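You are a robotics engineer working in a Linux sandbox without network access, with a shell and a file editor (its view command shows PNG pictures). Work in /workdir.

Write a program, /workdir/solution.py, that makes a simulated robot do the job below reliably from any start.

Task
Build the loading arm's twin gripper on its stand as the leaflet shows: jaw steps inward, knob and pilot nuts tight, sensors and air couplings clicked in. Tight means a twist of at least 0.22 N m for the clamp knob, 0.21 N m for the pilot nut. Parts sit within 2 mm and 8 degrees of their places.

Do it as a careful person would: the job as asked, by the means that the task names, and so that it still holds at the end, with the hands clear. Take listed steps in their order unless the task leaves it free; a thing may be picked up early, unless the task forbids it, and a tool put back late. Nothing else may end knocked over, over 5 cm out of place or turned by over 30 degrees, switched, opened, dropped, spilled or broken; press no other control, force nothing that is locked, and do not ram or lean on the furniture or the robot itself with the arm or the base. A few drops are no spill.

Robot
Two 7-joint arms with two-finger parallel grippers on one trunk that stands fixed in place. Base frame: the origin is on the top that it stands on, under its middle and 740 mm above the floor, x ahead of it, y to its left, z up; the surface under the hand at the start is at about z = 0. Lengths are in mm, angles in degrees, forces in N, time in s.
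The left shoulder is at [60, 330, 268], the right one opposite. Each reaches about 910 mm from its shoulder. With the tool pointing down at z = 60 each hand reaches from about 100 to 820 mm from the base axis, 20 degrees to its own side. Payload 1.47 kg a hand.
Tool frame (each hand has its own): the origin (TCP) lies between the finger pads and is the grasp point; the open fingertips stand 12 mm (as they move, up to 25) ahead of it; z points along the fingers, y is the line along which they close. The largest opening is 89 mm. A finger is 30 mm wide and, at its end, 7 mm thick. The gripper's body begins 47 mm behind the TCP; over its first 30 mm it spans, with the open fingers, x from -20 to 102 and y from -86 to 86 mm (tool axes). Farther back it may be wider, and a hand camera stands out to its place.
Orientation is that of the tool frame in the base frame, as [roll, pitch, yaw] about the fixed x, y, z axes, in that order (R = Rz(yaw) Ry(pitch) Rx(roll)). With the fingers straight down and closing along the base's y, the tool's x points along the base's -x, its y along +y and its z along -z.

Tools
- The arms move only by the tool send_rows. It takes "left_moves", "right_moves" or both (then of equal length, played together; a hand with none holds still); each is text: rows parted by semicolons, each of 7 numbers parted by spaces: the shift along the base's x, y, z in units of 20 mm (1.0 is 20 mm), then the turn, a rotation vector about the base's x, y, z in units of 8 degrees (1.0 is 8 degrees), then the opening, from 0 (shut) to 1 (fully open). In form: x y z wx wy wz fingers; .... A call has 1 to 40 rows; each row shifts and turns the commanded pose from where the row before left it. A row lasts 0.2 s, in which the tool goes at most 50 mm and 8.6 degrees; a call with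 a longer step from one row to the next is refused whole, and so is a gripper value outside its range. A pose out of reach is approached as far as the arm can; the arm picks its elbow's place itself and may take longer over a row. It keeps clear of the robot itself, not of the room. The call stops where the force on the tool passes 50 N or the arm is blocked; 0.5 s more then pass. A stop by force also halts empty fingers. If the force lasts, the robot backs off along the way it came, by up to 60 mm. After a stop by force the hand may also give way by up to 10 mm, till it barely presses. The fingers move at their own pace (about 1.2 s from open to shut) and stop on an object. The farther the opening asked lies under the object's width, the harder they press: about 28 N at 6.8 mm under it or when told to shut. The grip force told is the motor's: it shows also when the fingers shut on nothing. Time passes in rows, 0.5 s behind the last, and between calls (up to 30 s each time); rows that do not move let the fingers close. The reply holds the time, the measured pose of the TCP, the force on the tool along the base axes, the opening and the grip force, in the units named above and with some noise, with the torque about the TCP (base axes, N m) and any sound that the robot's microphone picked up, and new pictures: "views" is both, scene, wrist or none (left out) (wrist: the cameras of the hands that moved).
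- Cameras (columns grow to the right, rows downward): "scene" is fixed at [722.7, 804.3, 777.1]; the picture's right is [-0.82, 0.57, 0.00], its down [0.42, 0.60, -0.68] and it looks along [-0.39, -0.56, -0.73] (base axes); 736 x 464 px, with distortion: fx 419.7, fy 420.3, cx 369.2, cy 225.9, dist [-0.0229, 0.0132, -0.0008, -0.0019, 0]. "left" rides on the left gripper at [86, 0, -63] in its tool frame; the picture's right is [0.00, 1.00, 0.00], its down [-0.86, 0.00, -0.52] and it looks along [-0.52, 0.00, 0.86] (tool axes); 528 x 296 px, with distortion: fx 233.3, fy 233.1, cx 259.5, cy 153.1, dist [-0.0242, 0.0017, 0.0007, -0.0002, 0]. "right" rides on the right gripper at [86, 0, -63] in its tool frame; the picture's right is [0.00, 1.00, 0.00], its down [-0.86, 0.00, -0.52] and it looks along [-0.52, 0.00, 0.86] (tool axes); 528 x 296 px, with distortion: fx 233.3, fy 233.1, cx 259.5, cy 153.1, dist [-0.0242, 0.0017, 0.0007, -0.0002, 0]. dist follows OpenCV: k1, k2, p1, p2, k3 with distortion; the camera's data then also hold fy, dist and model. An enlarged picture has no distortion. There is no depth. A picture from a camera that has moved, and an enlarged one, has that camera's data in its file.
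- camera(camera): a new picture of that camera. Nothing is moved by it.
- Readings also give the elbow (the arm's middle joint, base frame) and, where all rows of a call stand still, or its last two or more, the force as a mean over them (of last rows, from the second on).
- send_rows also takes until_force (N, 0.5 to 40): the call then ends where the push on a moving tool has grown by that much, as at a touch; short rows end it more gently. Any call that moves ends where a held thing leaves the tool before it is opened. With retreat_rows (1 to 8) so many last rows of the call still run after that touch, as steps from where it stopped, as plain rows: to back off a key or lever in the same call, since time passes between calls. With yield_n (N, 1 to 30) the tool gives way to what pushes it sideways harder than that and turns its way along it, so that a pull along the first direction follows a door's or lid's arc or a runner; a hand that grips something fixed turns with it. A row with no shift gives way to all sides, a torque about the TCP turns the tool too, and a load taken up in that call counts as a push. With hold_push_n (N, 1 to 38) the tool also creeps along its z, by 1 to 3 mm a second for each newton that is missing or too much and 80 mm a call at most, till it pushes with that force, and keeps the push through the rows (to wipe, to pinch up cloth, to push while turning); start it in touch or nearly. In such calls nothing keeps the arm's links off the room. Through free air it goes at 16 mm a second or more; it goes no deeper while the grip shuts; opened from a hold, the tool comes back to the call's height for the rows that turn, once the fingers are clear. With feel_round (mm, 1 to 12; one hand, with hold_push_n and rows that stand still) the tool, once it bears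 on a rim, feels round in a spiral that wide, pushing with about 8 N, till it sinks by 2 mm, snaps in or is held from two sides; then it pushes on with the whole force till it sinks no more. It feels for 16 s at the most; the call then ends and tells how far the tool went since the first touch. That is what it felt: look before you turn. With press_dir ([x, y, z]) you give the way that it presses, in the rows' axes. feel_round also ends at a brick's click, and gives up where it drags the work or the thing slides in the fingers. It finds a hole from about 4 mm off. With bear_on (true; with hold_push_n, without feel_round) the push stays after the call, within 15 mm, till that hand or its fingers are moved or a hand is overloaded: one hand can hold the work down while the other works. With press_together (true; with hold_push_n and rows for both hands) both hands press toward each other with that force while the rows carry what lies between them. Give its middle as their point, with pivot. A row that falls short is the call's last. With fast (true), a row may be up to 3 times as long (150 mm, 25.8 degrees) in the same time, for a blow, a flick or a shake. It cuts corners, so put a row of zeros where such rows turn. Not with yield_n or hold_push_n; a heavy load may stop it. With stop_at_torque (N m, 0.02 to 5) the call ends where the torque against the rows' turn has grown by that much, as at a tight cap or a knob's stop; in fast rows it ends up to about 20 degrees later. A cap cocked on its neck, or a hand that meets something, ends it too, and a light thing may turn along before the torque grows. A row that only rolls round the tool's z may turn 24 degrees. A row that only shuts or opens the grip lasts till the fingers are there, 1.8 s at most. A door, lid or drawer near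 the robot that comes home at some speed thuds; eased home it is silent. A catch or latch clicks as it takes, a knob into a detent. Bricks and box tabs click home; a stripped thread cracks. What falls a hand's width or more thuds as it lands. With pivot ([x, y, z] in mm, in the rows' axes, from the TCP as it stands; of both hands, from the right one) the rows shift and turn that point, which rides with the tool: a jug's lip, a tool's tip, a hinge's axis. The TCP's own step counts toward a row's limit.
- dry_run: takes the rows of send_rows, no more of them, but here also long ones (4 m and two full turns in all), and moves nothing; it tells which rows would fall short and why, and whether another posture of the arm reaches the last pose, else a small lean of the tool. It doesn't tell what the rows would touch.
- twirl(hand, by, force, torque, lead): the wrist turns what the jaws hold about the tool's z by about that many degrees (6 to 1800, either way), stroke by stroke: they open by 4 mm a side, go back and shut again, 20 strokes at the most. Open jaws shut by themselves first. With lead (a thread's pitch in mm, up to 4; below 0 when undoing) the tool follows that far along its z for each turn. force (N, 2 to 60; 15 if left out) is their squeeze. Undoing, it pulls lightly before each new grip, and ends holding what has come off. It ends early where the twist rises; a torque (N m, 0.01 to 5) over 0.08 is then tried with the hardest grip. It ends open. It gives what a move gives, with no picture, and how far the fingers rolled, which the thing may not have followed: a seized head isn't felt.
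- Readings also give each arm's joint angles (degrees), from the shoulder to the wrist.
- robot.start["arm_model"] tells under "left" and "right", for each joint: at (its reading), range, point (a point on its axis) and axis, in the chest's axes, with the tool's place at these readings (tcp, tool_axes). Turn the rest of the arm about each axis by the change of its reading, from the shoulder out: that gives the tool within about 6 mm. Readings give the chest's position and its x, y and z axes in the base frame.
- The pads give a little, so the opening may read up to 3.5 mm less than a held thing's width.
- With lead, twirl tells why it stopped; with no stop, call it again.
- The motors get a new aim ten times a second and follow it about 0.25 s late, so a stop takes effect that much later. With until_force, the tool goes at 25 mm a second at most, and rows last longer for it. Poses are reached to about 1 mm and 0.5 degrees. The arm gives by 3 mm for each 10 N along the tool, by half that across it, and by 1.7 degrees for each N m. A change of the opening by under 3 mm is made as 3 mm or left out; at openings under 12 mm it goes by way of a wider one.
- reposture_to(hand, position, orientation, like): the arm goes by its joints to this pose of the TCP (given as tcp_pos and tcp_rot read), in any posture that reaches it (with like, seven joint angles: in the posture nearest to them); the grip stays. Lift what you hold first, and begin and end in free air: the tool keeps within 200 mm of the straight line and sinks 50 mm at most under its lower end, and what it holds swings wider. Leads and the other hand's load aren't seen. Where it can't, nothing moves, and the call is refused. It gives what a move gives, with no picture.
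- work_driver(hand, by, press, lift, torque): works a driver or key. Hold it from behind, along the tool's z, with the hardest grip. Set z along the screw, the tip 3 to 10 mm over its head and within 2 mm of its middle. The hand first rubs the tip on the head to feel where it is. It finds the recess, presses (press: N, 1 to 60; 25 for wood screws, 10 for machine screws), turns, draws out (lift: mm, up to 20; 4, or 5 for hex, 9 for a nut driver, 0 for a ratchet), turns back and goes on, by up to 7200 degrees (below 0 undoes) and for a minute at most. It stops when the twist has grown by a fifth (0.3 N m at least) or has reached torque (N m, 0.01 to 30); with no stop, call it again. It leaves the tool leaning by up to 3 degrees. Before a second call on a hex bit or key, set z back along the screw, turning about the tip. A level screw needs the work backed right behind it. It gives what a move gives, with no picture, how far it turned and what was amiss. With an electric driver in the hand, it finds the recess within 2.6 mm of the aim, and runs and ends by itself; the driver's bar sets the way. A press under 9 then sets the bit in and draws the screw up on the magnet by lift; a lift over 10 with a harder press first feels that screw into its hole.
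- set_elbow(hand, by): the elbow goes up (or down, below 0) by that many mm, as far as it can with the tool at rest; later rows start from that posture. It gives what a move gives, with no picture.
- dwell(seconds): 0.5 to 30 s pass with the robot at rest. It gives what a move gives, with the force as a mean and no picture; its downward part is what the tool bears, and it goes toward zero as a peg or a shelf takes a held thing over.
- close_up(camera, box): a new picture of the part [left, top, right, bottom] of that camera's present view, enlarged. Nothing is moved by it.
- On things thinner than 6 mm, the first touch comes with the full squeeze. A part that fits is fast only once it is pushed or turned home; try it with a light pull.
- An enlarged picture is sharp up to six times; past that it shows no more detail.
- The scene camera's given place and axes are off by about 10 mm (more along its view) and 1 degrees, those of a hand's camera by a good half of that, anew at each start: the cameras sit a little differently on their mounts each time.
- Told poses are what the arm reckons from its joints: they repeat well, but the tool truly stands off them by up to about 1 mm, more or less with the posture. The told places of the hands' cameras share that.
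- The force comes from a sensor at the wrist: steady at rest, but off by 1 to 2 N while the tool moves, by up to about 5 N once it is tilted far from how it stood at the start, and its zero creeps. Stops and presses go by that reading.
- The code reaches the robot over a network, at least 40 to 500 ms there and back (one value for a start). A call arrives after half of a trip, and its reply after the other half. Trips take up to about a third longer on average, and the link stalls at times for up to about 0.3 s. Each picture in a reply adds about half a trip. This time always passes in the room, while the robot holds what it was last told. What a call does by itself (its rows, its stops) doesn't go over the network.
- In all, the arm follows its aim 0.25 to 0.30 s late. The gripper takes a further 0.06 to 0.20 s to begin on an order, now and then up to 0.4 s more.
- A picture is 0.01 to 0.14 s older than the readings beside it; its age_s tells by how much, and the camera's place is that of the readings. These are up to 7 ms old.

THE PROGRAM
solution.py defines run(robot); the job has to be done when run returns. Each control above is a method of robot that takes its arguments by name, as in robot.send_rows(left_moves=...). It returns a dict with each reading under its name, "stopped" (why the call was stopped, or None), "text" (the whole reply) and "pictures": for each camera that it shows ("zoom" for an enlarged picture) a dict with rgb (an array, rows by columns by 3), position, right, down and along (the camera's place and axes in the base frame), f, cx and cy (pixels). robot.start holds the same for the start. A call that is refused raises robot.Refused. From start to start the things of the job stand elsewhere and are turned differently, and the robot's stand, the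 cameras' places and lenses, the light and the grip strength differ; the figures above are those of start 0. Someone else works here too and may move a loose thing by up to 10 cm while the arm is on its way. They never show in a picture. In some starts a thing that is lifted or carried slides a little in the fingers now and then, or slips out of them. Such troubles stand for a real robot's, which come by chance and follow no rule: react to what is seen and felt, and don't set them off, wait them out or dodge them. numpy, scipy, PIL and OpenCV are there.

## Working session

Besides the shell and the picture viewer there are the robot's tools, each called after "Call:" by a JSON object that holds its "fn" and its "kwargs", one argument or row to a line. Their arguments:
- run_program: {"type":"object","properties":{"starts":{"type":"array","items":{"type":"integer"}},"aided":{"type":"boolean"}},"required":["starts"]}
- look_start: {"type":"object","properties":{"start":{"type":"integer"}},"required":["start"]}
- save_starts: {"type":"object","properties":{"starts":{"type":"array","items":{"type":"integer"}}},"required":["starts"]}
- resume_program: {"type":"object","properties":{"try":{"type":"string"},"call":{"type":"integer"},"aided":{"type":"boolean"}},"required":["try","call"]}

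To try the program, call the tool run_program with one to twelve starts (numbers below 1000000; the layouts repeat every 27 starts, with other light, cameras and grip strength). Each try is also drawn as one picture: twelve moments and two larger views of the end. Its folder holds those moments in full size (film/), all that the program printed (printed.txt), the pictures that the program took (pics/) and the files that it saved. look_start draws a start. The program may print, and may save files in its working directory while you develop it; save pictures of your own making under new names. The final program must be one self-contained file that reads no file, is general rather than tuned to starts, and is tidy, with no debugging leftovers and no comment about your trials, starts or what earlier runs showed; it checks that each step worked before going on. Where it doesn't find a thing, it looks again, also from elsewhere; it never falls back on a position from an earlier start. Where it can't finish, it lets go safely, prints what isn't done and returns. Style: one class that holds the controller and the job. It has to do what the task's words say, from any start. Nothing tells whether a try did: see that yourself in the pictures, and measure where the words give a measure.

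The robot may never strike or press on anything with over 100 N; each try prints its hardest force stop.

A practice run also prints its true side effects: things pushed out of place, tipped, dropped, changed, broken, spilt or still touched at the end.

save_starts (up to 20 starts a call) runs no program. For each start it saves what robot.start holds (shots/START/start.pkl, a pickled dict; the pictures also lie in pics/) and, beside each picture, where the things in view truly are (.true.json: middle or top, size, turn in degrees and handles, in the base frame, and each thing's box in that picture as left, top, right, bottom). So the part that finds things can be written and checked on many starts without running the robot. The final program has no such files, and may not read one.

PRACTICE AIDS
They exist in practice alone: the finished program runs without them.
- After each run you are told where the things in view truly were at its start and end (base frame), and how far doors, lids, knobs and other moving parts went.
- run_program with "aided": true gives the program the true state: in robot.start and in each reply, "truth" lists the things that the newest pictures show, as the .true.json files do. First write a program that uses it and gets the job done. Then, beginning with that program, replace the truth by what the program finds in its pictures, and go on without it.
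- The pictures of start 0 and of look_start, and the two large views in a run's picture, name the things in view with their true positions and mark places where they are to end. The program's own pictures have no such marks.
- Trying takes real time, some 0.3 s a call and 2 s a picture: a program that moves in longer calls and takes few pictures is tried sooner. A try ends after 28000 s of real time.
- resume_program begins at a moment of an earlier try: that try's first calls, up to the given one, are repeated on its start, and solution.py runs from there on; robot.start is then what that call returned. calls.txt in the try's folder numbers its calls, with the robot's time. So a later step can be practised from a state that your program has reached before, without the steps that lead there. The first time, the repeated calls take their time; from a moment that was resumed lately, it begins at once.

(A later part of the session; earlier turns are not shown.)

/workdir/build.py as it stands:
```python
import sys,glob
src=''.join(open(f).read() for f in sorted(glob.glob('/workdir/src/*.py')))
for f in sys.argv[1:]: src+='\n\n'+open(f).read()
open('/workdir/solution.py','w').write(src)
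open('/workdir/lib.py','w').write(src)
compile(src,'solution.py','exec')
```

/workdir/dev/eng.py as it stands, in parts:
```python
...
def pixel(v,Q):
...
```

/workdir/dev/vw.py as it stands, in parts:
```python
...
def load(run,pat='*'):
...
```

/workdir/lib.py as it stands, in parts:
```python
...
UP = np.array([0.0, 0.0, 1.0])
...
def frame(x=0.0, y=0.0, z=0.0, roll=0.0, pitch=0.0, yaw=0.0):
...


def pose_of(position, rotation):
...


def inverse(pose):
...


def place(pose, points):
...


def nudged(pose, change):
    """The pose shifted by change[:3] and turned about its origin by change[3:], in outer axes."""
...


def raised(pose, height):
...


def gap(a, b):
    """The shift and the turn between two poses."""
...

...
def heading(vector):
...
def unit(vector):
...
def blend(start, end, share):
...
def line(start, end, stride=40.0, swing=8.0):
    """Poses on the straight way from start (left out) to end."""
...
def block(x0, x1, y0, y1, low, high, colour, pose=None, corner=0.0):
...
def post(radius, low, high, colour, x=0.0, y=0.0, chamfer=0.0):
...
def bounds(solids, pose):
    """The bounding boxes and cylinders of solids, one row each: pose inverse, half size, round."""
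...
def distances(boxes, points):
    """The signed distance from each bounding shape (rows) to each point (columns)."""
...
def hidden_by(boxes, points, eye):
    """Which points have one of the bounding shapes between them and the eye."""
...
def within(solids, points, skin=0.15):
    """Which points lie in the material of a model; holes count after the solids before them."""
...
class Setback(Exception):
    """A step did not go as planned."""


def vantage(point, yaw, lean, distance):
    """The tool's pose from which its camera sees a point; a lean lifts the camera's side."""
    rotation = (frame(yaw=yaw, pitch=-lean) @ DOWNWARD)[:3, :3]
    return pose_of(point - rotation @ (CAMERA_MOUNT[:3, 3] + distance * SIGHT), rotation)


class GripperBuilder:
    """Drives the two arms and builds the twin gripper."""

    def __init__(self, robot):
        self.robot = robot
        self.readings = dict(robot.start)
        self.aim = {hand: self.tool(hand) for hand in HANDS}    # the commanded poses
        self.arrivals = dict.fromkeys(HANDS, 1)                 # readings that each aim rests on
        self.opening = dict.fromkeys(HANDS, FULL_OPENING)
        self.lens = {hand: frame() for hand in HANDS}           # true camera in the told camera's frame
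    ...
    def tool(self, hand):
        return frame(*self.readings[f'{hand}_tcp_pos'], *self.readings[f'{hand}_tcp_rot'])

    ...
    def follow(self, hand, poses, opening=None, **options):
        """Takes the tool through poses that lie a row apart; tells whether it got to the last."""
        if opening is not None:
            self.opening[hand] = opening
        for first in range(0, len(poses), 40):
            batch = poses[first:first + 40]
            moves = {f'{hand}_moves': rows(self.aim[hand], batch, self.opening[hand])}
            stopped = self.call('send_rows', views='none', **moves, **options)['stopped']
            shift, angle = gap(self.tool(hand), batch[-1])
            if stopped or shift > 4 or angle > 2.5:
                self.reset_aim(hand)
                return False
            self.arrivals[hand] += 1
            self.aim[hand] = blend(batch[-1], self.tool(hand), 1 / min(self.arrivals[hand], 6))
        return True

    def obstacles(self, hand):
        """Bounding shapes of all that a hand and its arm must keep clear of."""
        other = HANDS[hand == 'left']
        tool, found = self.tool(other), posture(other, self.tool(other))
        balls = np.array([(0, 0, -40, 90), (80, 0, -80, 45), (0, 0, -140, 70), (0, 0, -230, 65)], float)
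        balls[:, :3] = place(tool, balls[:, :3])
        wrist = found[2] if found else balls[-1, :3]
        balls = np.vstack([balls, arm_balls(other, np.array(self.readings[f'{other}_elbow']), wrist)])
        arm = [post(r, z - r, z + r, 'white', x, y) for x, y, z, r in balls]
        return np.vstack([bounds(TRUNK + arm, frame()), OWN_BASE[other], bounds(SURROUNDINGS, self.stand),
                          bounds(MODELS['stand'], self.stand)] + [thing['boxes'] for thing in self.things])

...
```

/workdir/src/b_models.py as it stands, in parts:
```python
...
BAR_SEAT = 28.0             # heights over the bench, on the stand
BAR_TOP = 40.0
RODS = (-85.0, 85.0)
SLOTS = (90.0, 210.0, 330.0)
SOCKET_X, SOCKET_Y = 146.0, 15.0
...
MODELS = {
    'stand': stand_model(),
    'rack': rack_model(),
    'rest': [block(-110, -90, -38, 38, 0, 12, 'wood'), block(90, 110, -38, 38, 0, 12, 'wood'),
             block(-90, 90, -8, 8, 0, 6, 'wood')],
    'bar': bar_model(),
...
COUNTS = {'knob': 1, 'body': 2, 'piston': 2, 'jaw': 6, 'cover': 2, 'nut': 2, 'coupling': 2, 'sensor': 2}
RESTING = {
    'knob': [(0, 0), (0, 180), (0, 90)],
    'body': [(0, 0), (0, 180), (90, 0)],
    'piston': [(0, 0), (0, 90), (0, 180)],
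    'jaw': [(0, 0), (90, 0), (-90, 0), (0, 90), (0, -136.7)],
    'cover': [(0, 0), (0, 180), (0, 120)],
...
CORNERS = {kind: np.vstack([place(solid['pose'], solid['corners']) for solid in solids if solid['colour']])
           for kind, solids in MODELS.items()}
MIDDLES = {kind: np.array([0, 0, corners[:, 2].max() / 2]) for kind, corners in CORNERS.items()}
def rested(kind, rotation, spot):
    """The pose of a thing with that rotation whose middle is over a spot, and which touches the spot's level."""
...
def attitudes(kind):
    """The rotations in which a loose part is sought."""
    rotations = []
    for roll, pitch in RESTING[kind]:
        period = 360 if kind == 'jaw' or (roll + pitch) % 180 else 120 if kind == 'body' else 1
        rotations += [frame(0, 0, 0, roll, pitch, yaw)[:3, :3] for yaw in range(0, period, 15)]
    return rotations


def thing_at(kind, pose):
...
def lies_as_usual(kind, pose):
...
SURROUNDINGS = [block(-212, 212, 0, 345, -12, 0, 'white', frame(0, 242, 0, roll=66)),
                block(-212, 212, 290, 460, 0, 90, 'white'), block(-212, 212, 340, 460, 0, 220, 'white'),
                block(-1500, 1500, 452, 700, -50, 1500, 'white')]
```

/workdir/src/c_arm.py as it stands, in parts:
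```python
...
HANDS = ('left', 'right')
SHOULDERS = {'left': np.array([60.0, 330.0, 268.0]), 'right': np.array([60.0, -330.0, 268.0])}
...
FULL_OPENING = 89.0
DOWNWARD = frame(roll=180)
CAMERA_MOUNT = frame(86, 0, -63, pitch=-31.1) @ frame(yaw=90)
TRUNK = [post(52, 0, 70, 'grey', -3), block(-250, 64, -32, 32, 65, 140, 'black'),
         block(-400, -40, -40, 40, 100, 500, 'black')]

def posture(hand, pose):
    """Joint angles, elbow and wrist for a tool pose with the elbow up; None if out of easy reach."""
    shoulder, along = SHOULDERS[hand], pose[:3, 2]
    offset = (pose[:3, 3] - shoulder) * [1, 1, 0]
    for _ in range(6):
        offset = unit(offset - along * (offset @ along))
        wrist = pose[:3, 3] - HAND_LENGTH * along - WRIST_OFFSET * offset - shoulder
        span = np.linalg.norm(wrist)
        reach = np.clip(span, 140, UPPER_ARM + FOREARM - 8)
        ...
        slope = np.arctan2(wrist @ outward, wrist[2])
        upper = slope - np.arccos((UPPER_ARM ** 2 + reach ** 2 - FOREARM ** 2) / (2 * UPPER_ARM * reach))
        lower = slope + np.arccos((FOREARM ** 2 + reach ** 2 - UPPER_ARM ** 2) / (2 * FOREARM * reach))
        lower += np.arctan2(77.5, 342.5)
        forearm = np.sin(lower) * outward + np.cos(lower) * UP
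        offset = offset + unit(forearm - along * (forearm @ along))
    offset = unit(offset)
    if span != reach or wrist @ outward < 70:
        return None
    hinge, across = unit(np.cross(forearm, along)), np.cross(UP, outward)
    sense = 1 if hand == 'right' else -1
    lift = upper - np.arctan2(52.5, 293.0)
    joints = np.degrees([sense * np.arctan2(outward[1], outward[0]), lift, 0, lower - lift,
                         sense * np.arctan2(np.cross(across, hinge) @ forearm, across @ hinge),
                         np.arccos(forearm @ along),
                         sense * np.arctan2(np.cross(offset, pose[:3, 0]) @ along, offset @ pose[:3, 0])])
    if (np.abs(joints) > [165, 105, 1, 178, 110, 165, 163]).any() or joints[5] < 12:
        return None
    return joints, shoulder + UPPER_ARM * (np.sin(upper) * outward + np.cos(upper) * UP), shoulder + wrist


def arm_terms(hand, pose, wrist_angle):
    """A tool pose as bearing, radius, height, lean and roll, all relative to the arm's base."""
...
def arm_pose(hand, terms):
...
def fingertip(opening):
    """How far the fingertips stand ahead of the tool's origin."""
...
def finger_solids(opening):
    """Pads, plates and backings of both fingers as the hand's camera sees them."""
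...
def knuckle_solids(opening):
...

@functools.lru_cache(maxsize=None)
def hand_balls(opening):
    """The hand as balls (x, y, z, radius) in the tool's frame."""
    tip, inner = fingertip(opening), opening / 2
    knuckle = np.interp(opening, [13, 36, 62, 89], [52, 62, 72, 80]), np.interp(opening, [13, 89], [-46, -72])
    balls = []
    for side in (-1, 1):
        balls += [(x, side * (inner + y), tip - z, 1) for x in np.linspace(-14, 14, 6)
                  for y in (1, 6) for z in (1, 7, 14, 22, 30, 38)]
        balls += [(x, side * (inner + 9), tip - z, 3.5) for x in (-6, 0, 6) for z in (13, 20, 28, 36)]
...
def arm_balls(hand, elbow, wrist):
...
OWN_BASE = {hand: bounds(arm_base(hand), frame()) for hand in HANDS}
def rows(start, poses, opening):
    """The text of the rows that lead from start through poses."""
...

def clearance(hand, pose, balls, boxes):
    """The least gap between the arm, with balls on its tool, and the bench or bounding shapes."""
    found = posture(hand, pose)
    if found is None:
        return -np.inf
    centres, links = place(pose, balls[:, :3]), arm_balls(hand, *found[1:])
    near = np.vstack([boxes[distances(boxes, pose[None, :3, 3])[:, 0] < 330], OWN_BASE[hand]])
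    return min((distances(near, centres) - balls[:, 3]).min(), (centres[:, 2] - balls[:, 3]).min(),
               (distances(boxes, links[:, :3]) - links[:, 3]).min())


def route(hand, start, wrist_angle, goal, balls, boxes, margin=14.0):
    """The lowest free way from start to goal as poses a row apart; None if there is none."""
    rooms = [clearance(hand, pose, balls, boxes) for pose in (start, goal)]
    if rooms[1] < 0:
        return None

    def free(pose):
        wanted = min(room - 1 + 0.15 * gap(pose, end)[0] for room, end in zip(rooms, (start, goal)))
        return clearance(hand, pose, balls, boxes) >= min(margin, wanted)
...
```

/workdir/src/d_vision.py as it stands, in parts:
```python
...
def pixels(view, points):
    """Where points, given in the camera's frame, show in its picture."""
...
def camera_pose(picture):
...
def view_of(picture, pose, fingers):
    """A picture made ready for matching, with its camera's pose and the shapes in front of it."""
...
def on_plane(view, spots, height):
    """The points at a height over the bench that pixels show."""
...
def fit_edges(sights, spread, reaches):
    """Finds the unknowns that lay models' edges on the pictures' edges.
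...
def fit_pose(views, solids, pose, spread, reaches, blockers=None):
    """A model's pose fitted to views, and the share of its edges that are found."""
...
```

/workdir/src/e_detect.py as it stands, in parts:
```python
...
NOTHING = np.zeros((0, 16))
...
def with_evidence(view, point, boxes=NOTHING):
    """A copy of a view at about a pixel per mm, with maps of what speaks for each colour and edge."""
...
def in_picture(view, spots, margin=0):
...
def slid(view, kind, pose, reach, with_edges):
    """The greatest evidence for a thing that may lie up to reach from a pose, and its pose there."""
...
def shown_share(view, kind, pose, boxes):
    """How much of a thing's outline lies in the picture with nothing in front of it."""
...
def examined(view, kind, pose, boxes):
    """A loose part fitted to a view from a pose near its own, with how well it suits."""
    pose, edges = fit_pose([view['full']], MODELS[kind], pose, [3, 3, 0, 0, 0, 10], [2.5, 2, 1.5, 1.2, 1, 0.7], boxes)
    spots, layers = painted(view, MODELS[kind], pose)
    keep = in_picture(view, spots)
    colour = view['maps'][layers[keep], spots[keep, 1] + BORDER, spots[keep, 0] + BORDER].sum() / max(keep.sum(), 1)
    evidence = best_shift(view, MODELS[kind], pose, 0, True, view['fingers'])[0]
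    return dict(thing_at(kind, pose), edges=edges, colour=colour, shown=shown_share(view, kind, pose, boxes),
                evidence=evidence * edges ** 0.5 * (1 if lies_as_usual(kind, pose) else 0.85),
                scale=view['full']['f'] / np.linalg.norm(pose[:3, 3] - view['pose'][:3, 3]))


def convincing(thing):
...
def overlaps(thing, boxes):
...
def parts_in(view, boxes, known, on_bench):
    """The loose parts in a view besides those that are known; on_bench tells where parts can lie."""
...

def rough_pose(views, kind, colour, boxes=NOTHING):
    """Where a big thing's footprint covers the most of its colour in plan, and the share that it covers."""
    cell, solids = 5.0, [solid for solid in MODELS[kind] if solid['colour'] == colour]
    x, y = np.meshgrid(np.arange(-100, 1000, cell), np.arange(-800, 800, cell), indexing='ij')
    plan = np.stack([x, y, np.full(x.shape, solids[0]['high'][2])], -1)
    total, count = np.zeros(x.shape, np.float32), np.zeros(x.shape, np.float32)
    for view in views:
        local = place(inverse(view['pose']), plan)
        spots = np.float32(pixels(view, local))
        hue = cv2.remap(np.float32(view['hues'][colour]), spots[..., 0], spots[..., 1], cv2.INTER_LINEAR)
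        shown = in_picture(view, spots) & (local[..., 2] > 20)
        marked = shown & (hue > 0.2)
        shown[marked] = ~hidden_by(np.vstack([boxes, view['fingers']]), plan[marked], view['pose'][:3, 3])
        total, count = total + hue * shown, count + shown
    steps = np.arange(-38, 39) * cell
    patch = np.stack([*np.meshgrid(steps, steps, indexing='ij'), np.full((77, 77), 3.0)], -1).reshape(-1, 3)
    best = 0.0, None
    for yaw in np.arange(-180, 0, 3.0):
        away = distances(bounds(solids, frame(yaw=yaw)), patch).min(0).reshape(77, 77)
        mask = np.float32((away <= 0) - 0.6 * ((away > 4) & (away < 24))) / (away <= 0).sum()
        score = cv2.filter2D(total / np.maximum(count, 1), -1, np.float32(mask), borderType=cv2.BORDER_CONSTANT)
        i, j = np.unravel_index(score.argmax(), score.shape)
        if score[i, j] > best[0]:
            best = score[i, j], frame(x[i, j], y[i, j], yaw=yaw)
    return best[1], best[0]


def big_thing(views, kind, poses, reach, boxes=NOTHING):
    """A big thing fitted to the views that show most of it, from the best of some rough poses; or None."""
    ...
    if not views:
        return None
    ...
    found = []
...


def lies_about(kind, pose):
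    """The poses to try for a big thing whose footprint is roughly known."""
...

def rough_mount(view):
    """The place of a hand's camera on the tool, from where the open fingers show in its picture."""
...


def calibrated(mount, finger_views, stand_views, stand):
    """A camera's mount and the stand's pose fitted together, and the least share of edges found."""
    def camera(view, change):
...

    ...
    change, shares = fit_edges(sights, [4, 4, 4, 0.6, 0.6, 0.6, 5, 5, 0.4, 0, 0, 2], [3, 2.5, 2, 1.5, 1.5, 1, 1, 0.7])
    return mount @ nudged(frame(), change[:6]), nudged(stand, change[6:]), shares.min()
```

View /workdir/start0/pics/000_scene.png

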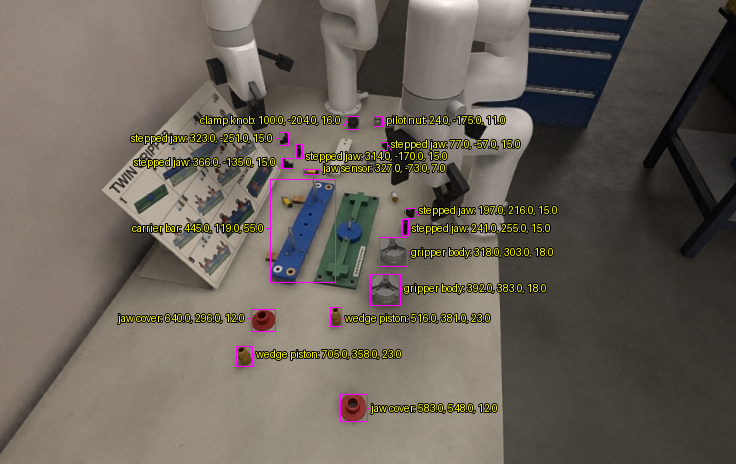

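```bash
cd /workdir && cat dev/vw.py dev/fake.py dev/det.py; ls; ls runs; ls runs/007_start0; ls shots/0 shots/0/pics; python3 -c "
import json
d=json.load(open('shots/0/pics/000_scene.true.json'))
print(type(d)); print(json.dumps(d)[:2500])"
```

```text
import pickle,glob,cv2,numpy as np
from lib import *
np.set_printoptions(precision=2,suppress=True,linewidth=200)
def load(run,pat='*'):
    return [dict(pickle.load(open(f,'rb')),file=f) for f in sorted(glob.glob(f'/workdir/runs/{run}/v??_{pat}.pkl'))]
def mk(d,lens=None):
    v=view_of(d['pic'],d['tool']@(d.get('mount',CAMERA_MOUNT) if lens is None else CAMERA_MOUNT@lens),bounds(finger_solids(d['opening'])+knuckle_solids(d['opening']),d['tool']));v.update(tool=d['tool'],opening=d['opening']);v['rgb']=d['pic']['rgb'];return v
def bgr(v,sc=1,g=.7):
    im=(255*(v['rgb'][:,:,::-1]/255.)**g).astype(np.uint8)
    return cv2.resize(im,None,fx=sc,fy=sc,interpolation=cv2.INTER_CUBIC) if sc!=1 else im.copy()
def draw(im,v,solids,pose,sc=1,col=(0,255,0),cam=None,block=None):
    cam=v['pose'] if cam is None else cam
    P,_=seen_edges(v,solids,pose,cam,np.zeros((0,16)) if block is None else block)
    for x,y in (pixels(v,place(inverse(cam)@pose,P))+.5)*sc-.5: cv2.circle(im,(int(x*16),int(y*16)),10,col,-1,cv2.LINE_AA,4)
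    return im
import json
KIND={'carrier bar':'bar','gripper body':'body','wedge piston':'piston','jaw cover':'cover','stepped jaw':'jaw','clamp knob':'knob','pilot nut':'nut','jaw sensor':'sensor','air coupling':'coupling'}
def truth(n):
    return [(KIND[t['name']],t) for t in json.load(open(f'/workdir/shots/{n%27}/pics/000_scene.true.json'))['things']]
# kinematic stand-in robot for checking code paths offline
import pickle,numpy as np,lib
from lib import *
class Fake:
    class Refused(Exception):pass
    def __init__(s,n):
        s.start=pickle.load(open(f'/workdir/shots/{n}/start.pkl','rb'));s.r={k:v for k,v in s.start.items() if k!='pictures'}
        s.T={h:frame(*s.r[h+'_tcp_pos'],*s.r[h+'_tcp_rot']) for h in HANDS}
    def put(s,h):
        T=s.T[h];s.r[h+'_tcp_pos']=T[:3,3].round(1).tolist();s.r[h+'_tcp_rot']=Rotation.from_matrix(T[:3,:3]).as_euler('xyz',degrees=True).tolist()
        p=posture(h,T)
        if p: s.r[h+'_joint angles']=p[0].round().tolist();s.r[h+'_elbow']=p[1].tolist()
        return dict(s.r)
    def reposture_to(s,hand,position,orientation,like): s.T[hand]=frame(*position,*orientation);s.r['t']+=3;return s.put(hand)
    def send_rows(s,left_moves=None,right_moves=None,**k):
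        h='left' if left_moves else 'right';R=(left_moves or right_moves).split(';');assert len(R)<=40
        for r in R:
            v=np.array(r.split(),float);assert np.linalg.norm(v[:3])<=2.5 and np.linalg.norm(v[3:6])*8<=8.6,v
            s.T[h]=nudged(s.T[h],v[:6]*[20,20,20,8,8,8]);s.r[h+'_width']=v[6]*89
        s.r['t']+=1+.2*len(R);return s.put(h)
    def close_up(s,camera,box): return dict(pictures=dict(zoom=s.start['pictures'][camera]))
from vw import *
from mont import mont
import sys,time
def check(thing,n):
    m=place(thing['pose'],MIDDLES[thing['kind']]);k,t=min(truth(n),key=lambda e:np.hypot(*(e[1]['centre'][:2]-m[:2])))
    d=np.hypot(*(t['centre'][:2]-m[:2]))
    if d>14: return '?' if thing['kind'] in('coupling','sensor','nut') else 'FALSE',0,0
    if k!=thing['kind']: return 'WRONG',d,0
    if not lies_as_usual(k,thing['pose']): return 'ATT',d,0
    a=wrapped(heading(thing['pose'][:,0])-t['yaw']) if k=='jaw' else (heading(thing['pose'][:,0])-t['yaw']+60)%120-60 if k=='body' else 0
    return ('ok' if abs(a)<8 and d<3.5 else 'OFF'),d,a
if __name__=='__main__':
  ims=[]
  for run in sys.argv[1:]:
    n=int(run.split('start')[1]);L,S=pickle.load(open(f'runs/{run}/cal2.pk','rb'))
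    t=truth(n)[0][1];B=frame(*t['centre'][:2],t['foot_top_z'][0],yaw=t['yaw'])
    boxes=np.vstack([bounds(TRUNK,frame()),*OWN_BASE.values(),bounds(SURROUNDINGS+MODELS['stand']+[block(220,410,65,125,0,16,'white')],S),bounds([block(-165,165,-40,40,-12,14,'blue')]+MODELS['bar'],B)])
    def onb(P): u,v,_=place(inverse(S),P).T;return (u>-600)&(u<720)&(v>-330)&(v<440)
    t0=time.time();res=[]
    for i,d in enumerate(load(run,'sur')):
        v0=mk(d,L);v=with_evidence(v0,on_plane(v0,(264,148),0),boxes);im=bgr(v0);bad=0
        for th in parts_in(v,boxes,[],onb):
            c=check(th,n);res.append(c[0])
            if c[0]!='ok' and th['shown']>.7: print(run,i,th['kind'],*np.round(c[1:],1),c[0],place(th['pose'],MIDDLES[th['kind']]).round(),round(tilt(th['pose'])),'e%.2f c%.2f s%.2f'%(th['edges'],th['colour'],th['shown'])) if c[0]!='?' else 0;bad|=c[0]!='?'
            draw(im,v0,MODELS[th['kind']],th['pose'],col={'ok':(0,255,0),'?':(255,255,0)}.get(c[0],(0,0,255)))
            th['c']=c;v.setdefault('f_',[]).append(th)
        for k,t in truth(n)[1:]:
            T=rested(k,frame(0,0,0,*RESTING[k][0],t['yaw'])[:3,:3],[*t['centre'][:2],0])
            if shown_share(v,k,T,boxes)>.9 and not any(np.hypot(*(place(th['pose'],MIDDLES[th['kind']])-t['centre'])[:2])<14 for th in v.get('f_',[])):
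                print(run,i,'MISS',k,t['centre']);bad=1;cv2.circle(im,tuple(pixels(v0,place(inverse(v0['pose']),t['centre'])).astype(int).tolist()),22,(255,0,255),1)
        cv2.putText(im,f'{n} {i}',(4,14),0,.5,(0,255,255));
        if bad: ims.append(im)
    print(run,{k:res.count(k) for k in set(res)},round(time.time()-t0,1),'s')
  if ims: mont(ims[:12],3)
build.py
cal0.npy
dev
kin0.py
lay.py
lib.py
meas1.py
meas2.py
meas3.py
mont.py
ortho.py
pics
py
runs
shots
solution.py
src
start0
t.py
t2.py
v
002_start1
003_start0
004_start0
005_start0
006_start0
007_start0
007_start1
007_start4
007_start8
cal.pk
cal2.pk
calls.txt
film
film.png
pics
printed.txt
solution.py
v00_fing.pkl
v01_fing.pkl
v02_cal.pkl
v03_cal.pkl
v04_cal.pkl
v05_cal.pkl
v06_cal.pkl
v07_fing.pkl
v08_fing.pkl
v09_sur.pkl
v10_sur.pkl
v11_sur.pkl
v12_sur.pkl
v13_sur.pkl
v14_sur.pkl
v15_sur.pkl
v16_sur.pkl
v17_sur.pkl
v18_sur.pkl
v19_sur.pkl
v20_sur.pkl
v21_sur.pkl
v22_sur.pkl
v23_sur.pkl
v24_sur.pkl
v25_sur.pkl
v26_sur.pkl
shots/0:
pics
start.pkl

shots/0/pics:
000_left.json
000_left.png
000_left.true.json
000_right.json
000_right.png
000_right.true.json
000_scene.json
000_scene.png
000_scene.true.json
<class 'dict'>
{"time_s": 0.0, "things": [{"name": "carrier bar", "centre": [445.0, 119.0, 55.0], "size": [324.0, 58.0, 86.0], "yaw": 43.0, "tilt": 0, "foot_top_z": [12.0, 98.0], "box": [270, 179, 335, 282]}, {"name": "gripper body", "centre": [392.0, 383.0, 18.0], "size": [65.0, 63.0, 36.0], "yaw": 23.0, "tilt": 0, "foot_top_z": [0.0, 36.0], "box": [370, 274, 400, 305]}, {"name": "wedge piston", "centre": [705.0, 358.0, 23.0], "size": [21.0, 21.0, 45.0], "yaw": -174.0, "tilt": 0, "foot_top_z": [0.0, 45.0], "box": [236, 346, 252, 366]}, {"name": "jaw cover", "centre": [640.0, 296.0, 12.0], "size": [48.0, 48.0,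 24.0], "yaw": 132.0, "tilt": 0, "foot_top_z": [0.0, 24.0], "box": [251, 309, 275, 331]}, {"name": "stepped jaw", "centre": [241.0, 255.0, 15.0], "size": [26.0, 12.0, 29.0], "yaw": -127.0, "tilt": 0, "foot_top_z": [0.0, 29.0], "box": [402, 219, 408, 235]}, {"name": "stepped jaw", "centre": [366.0, -135.0, 15.0], "size": [26.0, 12.0, 29.0], "yaw": -35.0, "tilt": 0, "foot_top_z": [0.0, 29.0], "box": [282, 158, 293, 168]}, {"name": "stepped jaw", "centre": [323.0, -251.0, 15.0], "size": [26.0, 12.0, 29.0], "yaw": -180.0, "tilt": 0, "foot_top_z": [0.0, 29.0], "box": [279, 132, 288, 145]}, {"name": "gripper body", "centre": [318.0, 303.0, 18.0], "size": [65.0, 63.0, 36.0], "yaw": -87.0, "tilt": 0, "foot_top_z": [0.0, 36.0], "box": [379, 237, 407, 266]}, {"name": "wedge piston", "centre": [516.0, 381.0, 23.0], "size": [21.0, 21.0, 45.0], "yaw": 125.0, "tilt": 0, "foot_top_z": [0.0, 45.0], "box": [330, 307, 341, 326]}, {"name": "jaw cover", "centre": [583.0, 548.0, 12.0], "size": [48.0, 48.0, 24.0], "yaw": 61.0, "tilt": 0, "foot_top_z": [0.0, 24.0], "box": [340, 394, 367, 421]}, {"name": "stepped jaw", "centre": [77.0, -57.0, 15.0], "size": [26.0, 12.0, 29.0], "yaw": 92.0, "tilt": 0, "foot_top_z": [0.0, 29.0], "box": [381, 142, 387, 150]}, {"name": "stepped jaw", "centre": [197.0, 216.0, 15.0], "size": [26.0, 12.0, 29.0], "yaw": 92.0, "tilt": 0, "foot_top_z": [0.0, 29.0], "box": [405, 208, 415, 218]}, {"name": "stepped jaw", "centre": [314.0, -170.0, 15.0], "size": [26.0, 12.0, 29.0], "yaw": -127.0, "tilt": 0, "foot_top_z": [0.0, 29.0], "box": [296, 144, 302, 158]}, {"name": "clamp knob", "centre": [100.0, -204.0, 16.0], "size": [36.0, 36.0, 32.0], "yaw": 79.0, "tilt": 0, "foot_top_z": [0.0, 32.0], "box": [347, 116, 359, 129]}, {"name": "pilot nut", "centre": [24.0, -175.0, 11.0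], "size": [28.0, 28.0, 22.0], "yaw": -10.0, "tilt": 0, "foot_top_z": [0.0, 22.0], "box": [373, 
```

```bash
cd /workdir && ls runs/007_start0/pics | head -8; ls runs/007_start0/pics | wc -l; head -12 runs/007_start0/calls.txt | cut -c1-200; cat runs/007_start8/printed.txt | cut -c1-190; grep -i -h -A14 twirl runs/00[56]_start0/printed.txt | cut -c1-330 | head -40; df -h /workdir | tail -1
```

```text
000_left.json
000_left.png
000_right.json
000_right.png
000_scene.json
000_scene.png
002_zoom.json
002_zoom.png
60
1 3.8 s reposture_to
2 4.3 s close_up
3 7.8 s send_rows
4 11.9 s reposture_to
5 12.3 s close_up
6 15.4 s send_rows
7 15.9 s close_up
8 19.4 s send_rows
9 19.8 s close_up
10 23.3 s send_rows
11 23.8 s close_up
12 30.9 s send_rows
unw right 3.9 4 [390.7, -29.3, 340.5] [33.4, -6.3, 8.4, 105.3, 0.8, 80.8, -0.8] [ 42.  -6.   0. 105.  -0.  81.  -0.] None
park right 6.7 8 [267.0, -209.8, 539.4] [27.3, -28.9, 1.3, 89.3, 0.9, 119.8, -1.0] [ 30. -29.   0.  89.   0. 120.   0.] None
unw left 10.6 13 [429.0, 458.1, 342.7] [-18.4, -17.2, -0.6, 115.7, -0.3, 81.3, 0.3] [-19. -17.   0. 116.  -0.  81.   0.] None
cal True left 13.4 17 [299.1, 270.6, 165.7] [6.1, -63.0, 9.6, 175.8, 11.6, 52.5, -8.5] [ 14. -63.   0. 176.   0.  52.  -0.] None
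cal True left 16.6 22 [382.0, 306.1, 172.0] [15.0, -25.2, -10.2, 150.4, -5.7, 54.8, -75.0] [  4. -25.   0. 150.  -0.  55. -79.] None
cal True left 19.8 26 [278.7, 205.5, 169.8] [36.8, -47.1, 0.2, 165.8, -10.7, 58.2, -106.8] [  37.  -47.    0.  166.  -11.   58. -107.] None
cal True left 26.6 33 [259.4, 160.7, 156.2] [-6.1, -61.7, 63.2, 157.0, 29.3, 67.3, 79.7] [ 59. -29.   0. 157. -25.  65. 128.] None
cal True left 30.0 38 [390.9, 287.1, 171.2] [-55.4, -40.9, 59.3, 144.4, 33.3, 66.0, 101.2] [ 10. -20.   0. 146.  -4.  57. 133.] None
cands 95 grid 451 coverable 428
survey True 110 left 39.1 50 [304.8, 241.2, 279.3] [-7.7, -47.8, 19.7, 144.7, 14.6, 81.4, -16.4] [ 20. -44.   0. 145.  -0.  79.   0.] None
survey True 75 left 41.4 54 [436.1, 193.4, 279.5] [-9.1, -31.8, 25.1, 140.5, 18.8, 51.9, -14.8] [ 20. -29.   0. 141.   0.  50.  -0.] None
survey True 75 left 45.3 60 [643.1, 542.6, 258.9] [-33.8, 9.7, 14.4, 112.3, -5.1, 28.5, 3.6] [-20.   9.   0. 112.  -0.  28.   0.] None
survey True 53 left 49.0 66 [289.3, 522.8, 258.5] [-36.4, -44.8, -3.2, 151.5, -2.3, 63.1, -88.1] [-40. -45.   0. 152.   0.  63. -91.] None
survey True 54 left 53.7 73 [112.2, 34.7, 258.7] [0.2, -81.4, 45.0, 145.3, 54.8, 100.1, 36.9] [ 80. -44.   0. 151.  -0.  63.  90.] None
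survey True 22 left 56.0 78 [209.9, 70.5, 259.3] [-14.3, -76.3, 44.5, 146.0, 51.7, 94.7, 40.3] [ 60. -45.   0. 151.   0.  63.  90.] None
survey True 17 left 61.4 84 [549.0, 508.1, 259.2] [-93.2, -11.7, 69.9, 121.6, 16.7, 45.3, -11.9] [-20.  -4.   0. 122.   0.  44.  -0.] None
survey True 6 left 64.0 89 [680.3, 329.8, 259.1] [-122.9, -18.5, 118.6, 111.0, 29.6, 32.4, -20.2] [  0.   9.   0. 112.  -0.  29.   0.] None
survey True 6 left 69.8 96 [129.3, -63.9, 279.0] [-70.4, 32.1, 154.4, 140.7, -19.1, 51.8, 15.0] [ 80. -29.   0. 141.  -0.  49.   0.] None
left 33
twirl 231.2 [307.8, 137.9, 140.5] [-179.9, 0.2, 135.1] F [-0.2, 0.3, -0.2] T [-0.05, -0.06, 0.0] w 41.6 0.1 None ['stops so far: 1, the hardest at 53 N', 'fingers rolled: 360.0', 'strokes: 3']
twirl 260.3 [307.3, 138.8, 139.0] [-179.6, 0.4, 135.1] F [-0.3, 0.1, 0.4] T [-0.03, -0.07, 0.01] w 41.6 0.1 None ['stops so far: 1, the hardest at 53 N', 'fingers rolled: 360.0', 'strokes: 3']
twirl 289.4 [306.8, 139.1, 138.8] [-179.8, 0.3, 135.3] F [-0.3, 0.1, 0.1] T [-0.03, -0.07, 0.01] w 41.6 0.1 None ['stops so far: 1, the hardest at 53 N', 'fingers rolled: 360.0', 'strokes: 3']
/dev/vda        252G  1.6G   80G   2% /
```

```bash
cd /workdir && python3 - <<'E'
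s=open('src/c_arm.py').read()
old=s[s.index('def clearance('):s.index('def route(')]
new='''def clearance(hand, pose, balls, boxes):
    """The least gap between the arm, with balls on its tool, and bounding shapes."""
    found = posture(hand, pose)
    if found is None:
        return -np.inf
    centres, links = place(pose, balls[:, :3]), arm_balls(hand, *found[1:])
    near = np.vstack([boxes[distances(boxes, pose[None, :3, 3])[:, 0] < 330], OWN_BASE[hand]])
    return min((distances(near, centres) - balls[:, 3]).min(), (distances(boxes, links[:, :3]) - links[:, 3]).min())


'''
s=s.replace(old,new)
s=s.replace('''def posture(hand, pose):''','''def other(hand):
    return HANDS[hand == 'left']


def posture(hand, pose):''')
s+='''

def vantage(point, yaw, lean, distance):
    """The tool's pose from which its camera sees a point; a lean lifts the camera's side."""
    rotation = (frame(yaw=yaw, pitch=-lean) @ DOWNWARD)[:3, :3]
    return pose_of(point - rotation @ place(CAMERA_MOUNT, distance * unit(np.array([0, -0.18, 1]))), rotation)
'''
s=s.rstrip('\n')+'\n\n\n'
s=s.replace('return None\n\n\n\n\ndef vantage','return None\n\n\ndef vantage')
open('src/c_arm.py','w').write(s)
E
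cat > src/f_plan.py <<'E'
# ---------------------------------------------------------------- the leaflet's steps and the ways to hold a part

# Each part and its seat in the stand's frame, in the leaflet's order.
STEPS = ([('bar', frame(z=BAR_SEAT)), ('knob', frame(z=BAR_TOP))]
         + [('body', frame(rod, 0, BAR_TOP)) for rod in RODS]
         + [('piston', frame(rod, 0, 52.2)) for rod in RODS]
         + [('jaw', frame(rod, 0, 65.5, yaw=slot) @ frame(25.15)) for rod in RODS for slot in SLOTS]
         + [('cover', frame(rod, 0, 75.8)) for rod in RODS]
         + [('nut', frame(rod, 0, 99.8)) for rod in RODS]
         + [('coupling', frame(x, -SOCKET_Y, 30)) for x in (-SOCKET_X, SOCKET_X)]
         + [('sensor', frame(x, SOCKET_Y, 30)) for x in (-SOCKET_X, SOCKET_X)])
SCREWS, PLUGS = ('knob', 'nut'), ('coupling', 'sensor')

# How far over its seat a part first meets what guides it, and how far the tool may lean there.
ENTRY = {'bar': 28, 'knob': 16, 'body': 74, 'piston': 62, 'jaw': 10, 'cover': 38, 'nut': 14,
         'coupling': 10, 'sensor': 10}
SEAT_LEAN = {'bar': 12, 'coupling': 42, 'sensor': 42}
STANDOFF = 62.0             # the height from which a hand looks at a part before it takes it
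HOVER = 22.0                # and over the entry, from which it looks at the seat

# Where the pads can take a part, the best first: the point between them, their line and the width there.
HOLDS = {
    'bar': [((0, 0, 12), 'y', 58)],
    'knob': [((0, 0, 21), 'y', 35)],
    'body': [((0, 7, 27), 'x', 58)],
    'piston': [((0, 0, 36), 'y', 16), ((0, 0, 11), 'y', 21)],
    'jaw': [((8, 0, 21.5), 'y', 12), ((0, 0, 6.5), 'x', 26), ((10, 0, 14.4), 'z', 29)],
    'cover': [((0, 0, 19), 'y', 26), ((0, 0, 2.3), 'y', 48)],
    'nut': [((0, 0, 12), 'y', 27)],
    'coupling': [((0, 0, 28), 'y', 13)],
    'sensor': [((0, 0, 32), 'y', 13)],
}
CLOSING = {'x': frame(roll=180, yaw=90), 'y': frame(roll=180), 'z': frame(roll=90)}
# Where that point can lie on a pad: across it, back from its tip, and what that costs.
PAD_SPOTS = [(0, 9, 0), (0, 5.5, 6), (0, 4, 12)] + [
    (side * across, depth, cost) for side in (-1, 1) for across, depth, cost in ((9, 6, 10), (11, 4, 16), (12, 3, 26))]


def spins(kind):
    """The turns about its own axis that leave a part as it is."""
    count = {'bar': 1, 'jaw': 1, 'body': 3}.get(kind, 24)
    return np.array([frame(yaw=360 * i / count) for i in range(count)])


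@functools.lru_cache(maxsize=None)
def grips(kind):
    """The ways to hold a kind of part: the tool's pose in the part's frame, the width and a cost."""
    found, boxes = [], bounds(MODELS[kind], frame())
    flips = (0,) if len(spins(kind)) > 3 else (0, 180)
    for rank, (point, closing, width) in enumerate(HOLDS[kind]):
        tip, bulk = fingertip(width), hand_balls(width)[hand_balls(width)[:, 3] > 1]
        pads = [(x, side * (width / 2 + 1), tip - z) for x in range(-15, 16, 3) for z in range(0, 38, 3)
                for side in (-1, 1)]
        for flip, angle, (across, depth, cost) in itertools.product(flips, range(0, 360, 10), PAD_SPOTS):
            if kind in SCREWS and across and not angle:
                continue
            pose = frame(*point) @ CLOSING[closing] @ frame(pitch=angle, yaw=flip) @ frame(across, 0, depth - tip)
            if ((distances(boxes, place(pose, bulk[:, :3])) - bulk[:, 3]).min() > 0
                    and not within(MODELS[kind], place(pose, pads)).any()):
                found.append(dict(pose=pose, width=width, cost=cost + 20 * rank))
    return found


@functools.lru_cache(maxsize=None)
def part_points(kind):
    """Points spread through a part, to keep it clear of other things."""
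    return np.vstack([place(solid['pose'], list(itertools.product(*(
        np.linspace(low, high, int((high - low) / 18) + 2) for low, high in zip(solid['low'], solid['high'])))))
        for solid in MODELS[kind] if solid['colour']])


def stance(hand, tool, width, rise, boxes):
    """The cost of coming straight down to a pose, and the opening to do it with; None if it can't be done."""
    closed = hand_balls(width)
    if (place(tool, closed[:, :3])[:, 2] - 1.25 * closed[:, 3]).min() < 0.9:
        return None
    found = posture(hand, tool)
    if found is None:
        return None
    options = []
    for slack, cost in ((10, 0), (5, 8)):
        balls, room = np.vstack([closed, hand_balls(width + slack)]), 7.0
        for height in (0, rise, rise / 4, rise / 2):
            room = min(room, clearance(hand, raised(tool, height), balls, boxes))
            if room < 0.7:
                break
        else:
            options.append((cost + 4 * (7 - room) + (found[0][6] / 70) ** 2 + (found[0][4] / 40) ** 2, width + slack))
        if room > 4:
            break
    return min(options, default=None)


def stances(hand, kind, pose, boxes, rise, steepest=66, bias=lambda tool: 0):
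    """How a hand can stand at a part: the least cost for each grip, and a function that ranks a grip's stances."""
    tools = pose @ spins(kind) @ np.array([grip['pose'] for grip in grips(kind)])[:, None]
    lean = np.degrees(np.arccos(np.clip(-tools[..., 2, 2], -1, 1)))
    askew = np.degrees(np.arcsin(np.minimum(np.abs(tools[..., 2, 1]), 1)))
    least = np.where((lean <= steepest) & (askew < (30 if kind == 'bar' else 8)), lean ** 2 / 100 + askew, np.inf)

    @functools.lru_cache(maxsize=None)
    def ranked(number):
        options = []
        for tool, cost in zip(tools[number], least[number]):
            found = cost < np.inf and stance(hand, tool, grips(kind)[number]['width'], rise, boxes)
            if found:
                options.append(dict(tool=tool, cost=cost + found[0] + bias(tool), opening=found[1]))
        return sorted(options, key=lambda option: option['cost'])

    return least.min(1), ranked


def cheapest(kind, start, end):
    """The best grip for taking a part from one set of stances to another, with its stances; or None."""
    costs = np.array([grip['cost'] for grip in grips(kind)])
    floor, found = costs + start[0] + end[0], []
    for number in np.argsort(floor):
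        if len(found) == 5 or floor[number] >= min([np.inf] + [plan['cost'] for plan in found]):
            break
        if start[1](number) and end[1](number):
            take, puts = start[1](number)[0], end[1](number)
            found.append(dict(grip=number, take=take, puts=puts, cost=costs[number] + take['cost'] + puts[0]['cost']))
    return min(found, key=lambda plan: plan['cost'], default=None)


E
cat > src/m_controller.py <<'E'
# ---------------------------------------------------------------- the controller and the job

BIG_THINGS = {'bar': 'blue', 'rack': 'white', 'rest': 'wood'}
TWIST = 0.3                 # N m, with a margin over what counts as tight
LEAD = 2.6                  # mm a turn


class Setback(Exception):
    """A step did not go as planned."""


class GripperBuilder:
    """Drives the two arms and builds the twin gripper."""

    def __init__(self, robot):
        self.robot = robot
        self.readings = dict(robot.start)
        self.start_pictures = robot.start['pictures']
        self.aim = {hand: self.tool(hand) for hand in HANDS}    # the commanded poses
        self.arrivals = dict.fromkeys(HANDS, 1)                 # how many readings each aim rests on
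        self.opening = dict.fromkeys(HANDS, FULL_OPENING)
        self.mounts = {}                                        # the cameras' measured places on the tools
        self.bench = self.stand = None
        self.main = self.side = self.hand = None                # the assembling, the helping and the working hand
        self.things = []                                        # what lies on the bench
        self.built = []                                         # the steps that are done
        self.held = None
        self.lost = []                                          # places round which something has to be sought
        self.shunned = []                                       # tool poses that have failed
        self.random = np.random.default_rng(0)

    # ------------------------------------------------------------ moving

    def call(self, control, **arguments):
        try:
            reply = getattr(self.robot, control)(**arguments)
        except self.robot.Refused as refusal:
            raise Setback(f'{control} was refused: {refusal}') from refusal
        self.readings.update(reply)
        return reply

    def tool(self, hand=None):
        hand = hand or self.hand
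        return frame(*self.readings[f'{hand}_tcp_pos'], *self.readings[f'{hand}_tcp_rot'])

    def width(self):
        return self.readings[f'{self.hand}_width']

    def joints(self):
        return self.readings[f'{self.hand}_joint angles']

    def reset_aim(self):
        self.aim[self.hand], self.arrivals[self.hand] = self.tool(), 0

    def follow(self, poses, opening=None, **options):
        """Takes the tool through poses that lie a row apart; tells whether it got to the last."""
        hand = self.hand
        if opening is not None:
            self.opening[hand] = opening
        for first in range(0, len(poses), 40):
            batch = poses[first:first + 40]
            moves = {f'{hand}_moves': rows(self.aim[hand], batch, self.opening[hand])}
            stopped = self.call('send_rows', views='none', **moves, **options)['stopped']
            shift, angle = gap(self.tool(), batch[-1])
            arrived = not stopped and shift < 5 and angle < 3
            if arrived and not options:
                self.arrivals[hand] += 1
                self.aim[hand] = blend(batch[-1], self.tool(), 1 / min(self.arrivals[hand], 4))
            elif arrived and 'hold_push_n' not in options:
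                self.aim[hand] = batch[-1]
            else:
                self.reset_aim()
            self.check_hold()
            if not arrived:
                return False
        return True

    def go(self, goal, stride=40.0, **options):
        return self.follow(line(self.aim[self.hand], goal, stride), **options)

    def rise(self, height):
        """Lifts the tool straight up, gently at first."""
        start = self.aim[self.hand]
        return self.follow([raised(start, min(height, h)) for h in (4, 12, *np.arange(28, height + 16, 16))])

    def set_fingers(self, opening):
        self.follow([self.aim[self.hand]], opening)

    def check_hold(self):
        if self.held and self.width() < self.held['width'] - 5:
            kind, self.held = self.held['kind'], None
            self.lost.append(self.tool()[:3, 3])
            raise Setback(f'the {kind} slipped out of the fingers')

    def assembly(self):
        """The solids of the stand and of what is built on it, in the stand's frame."""
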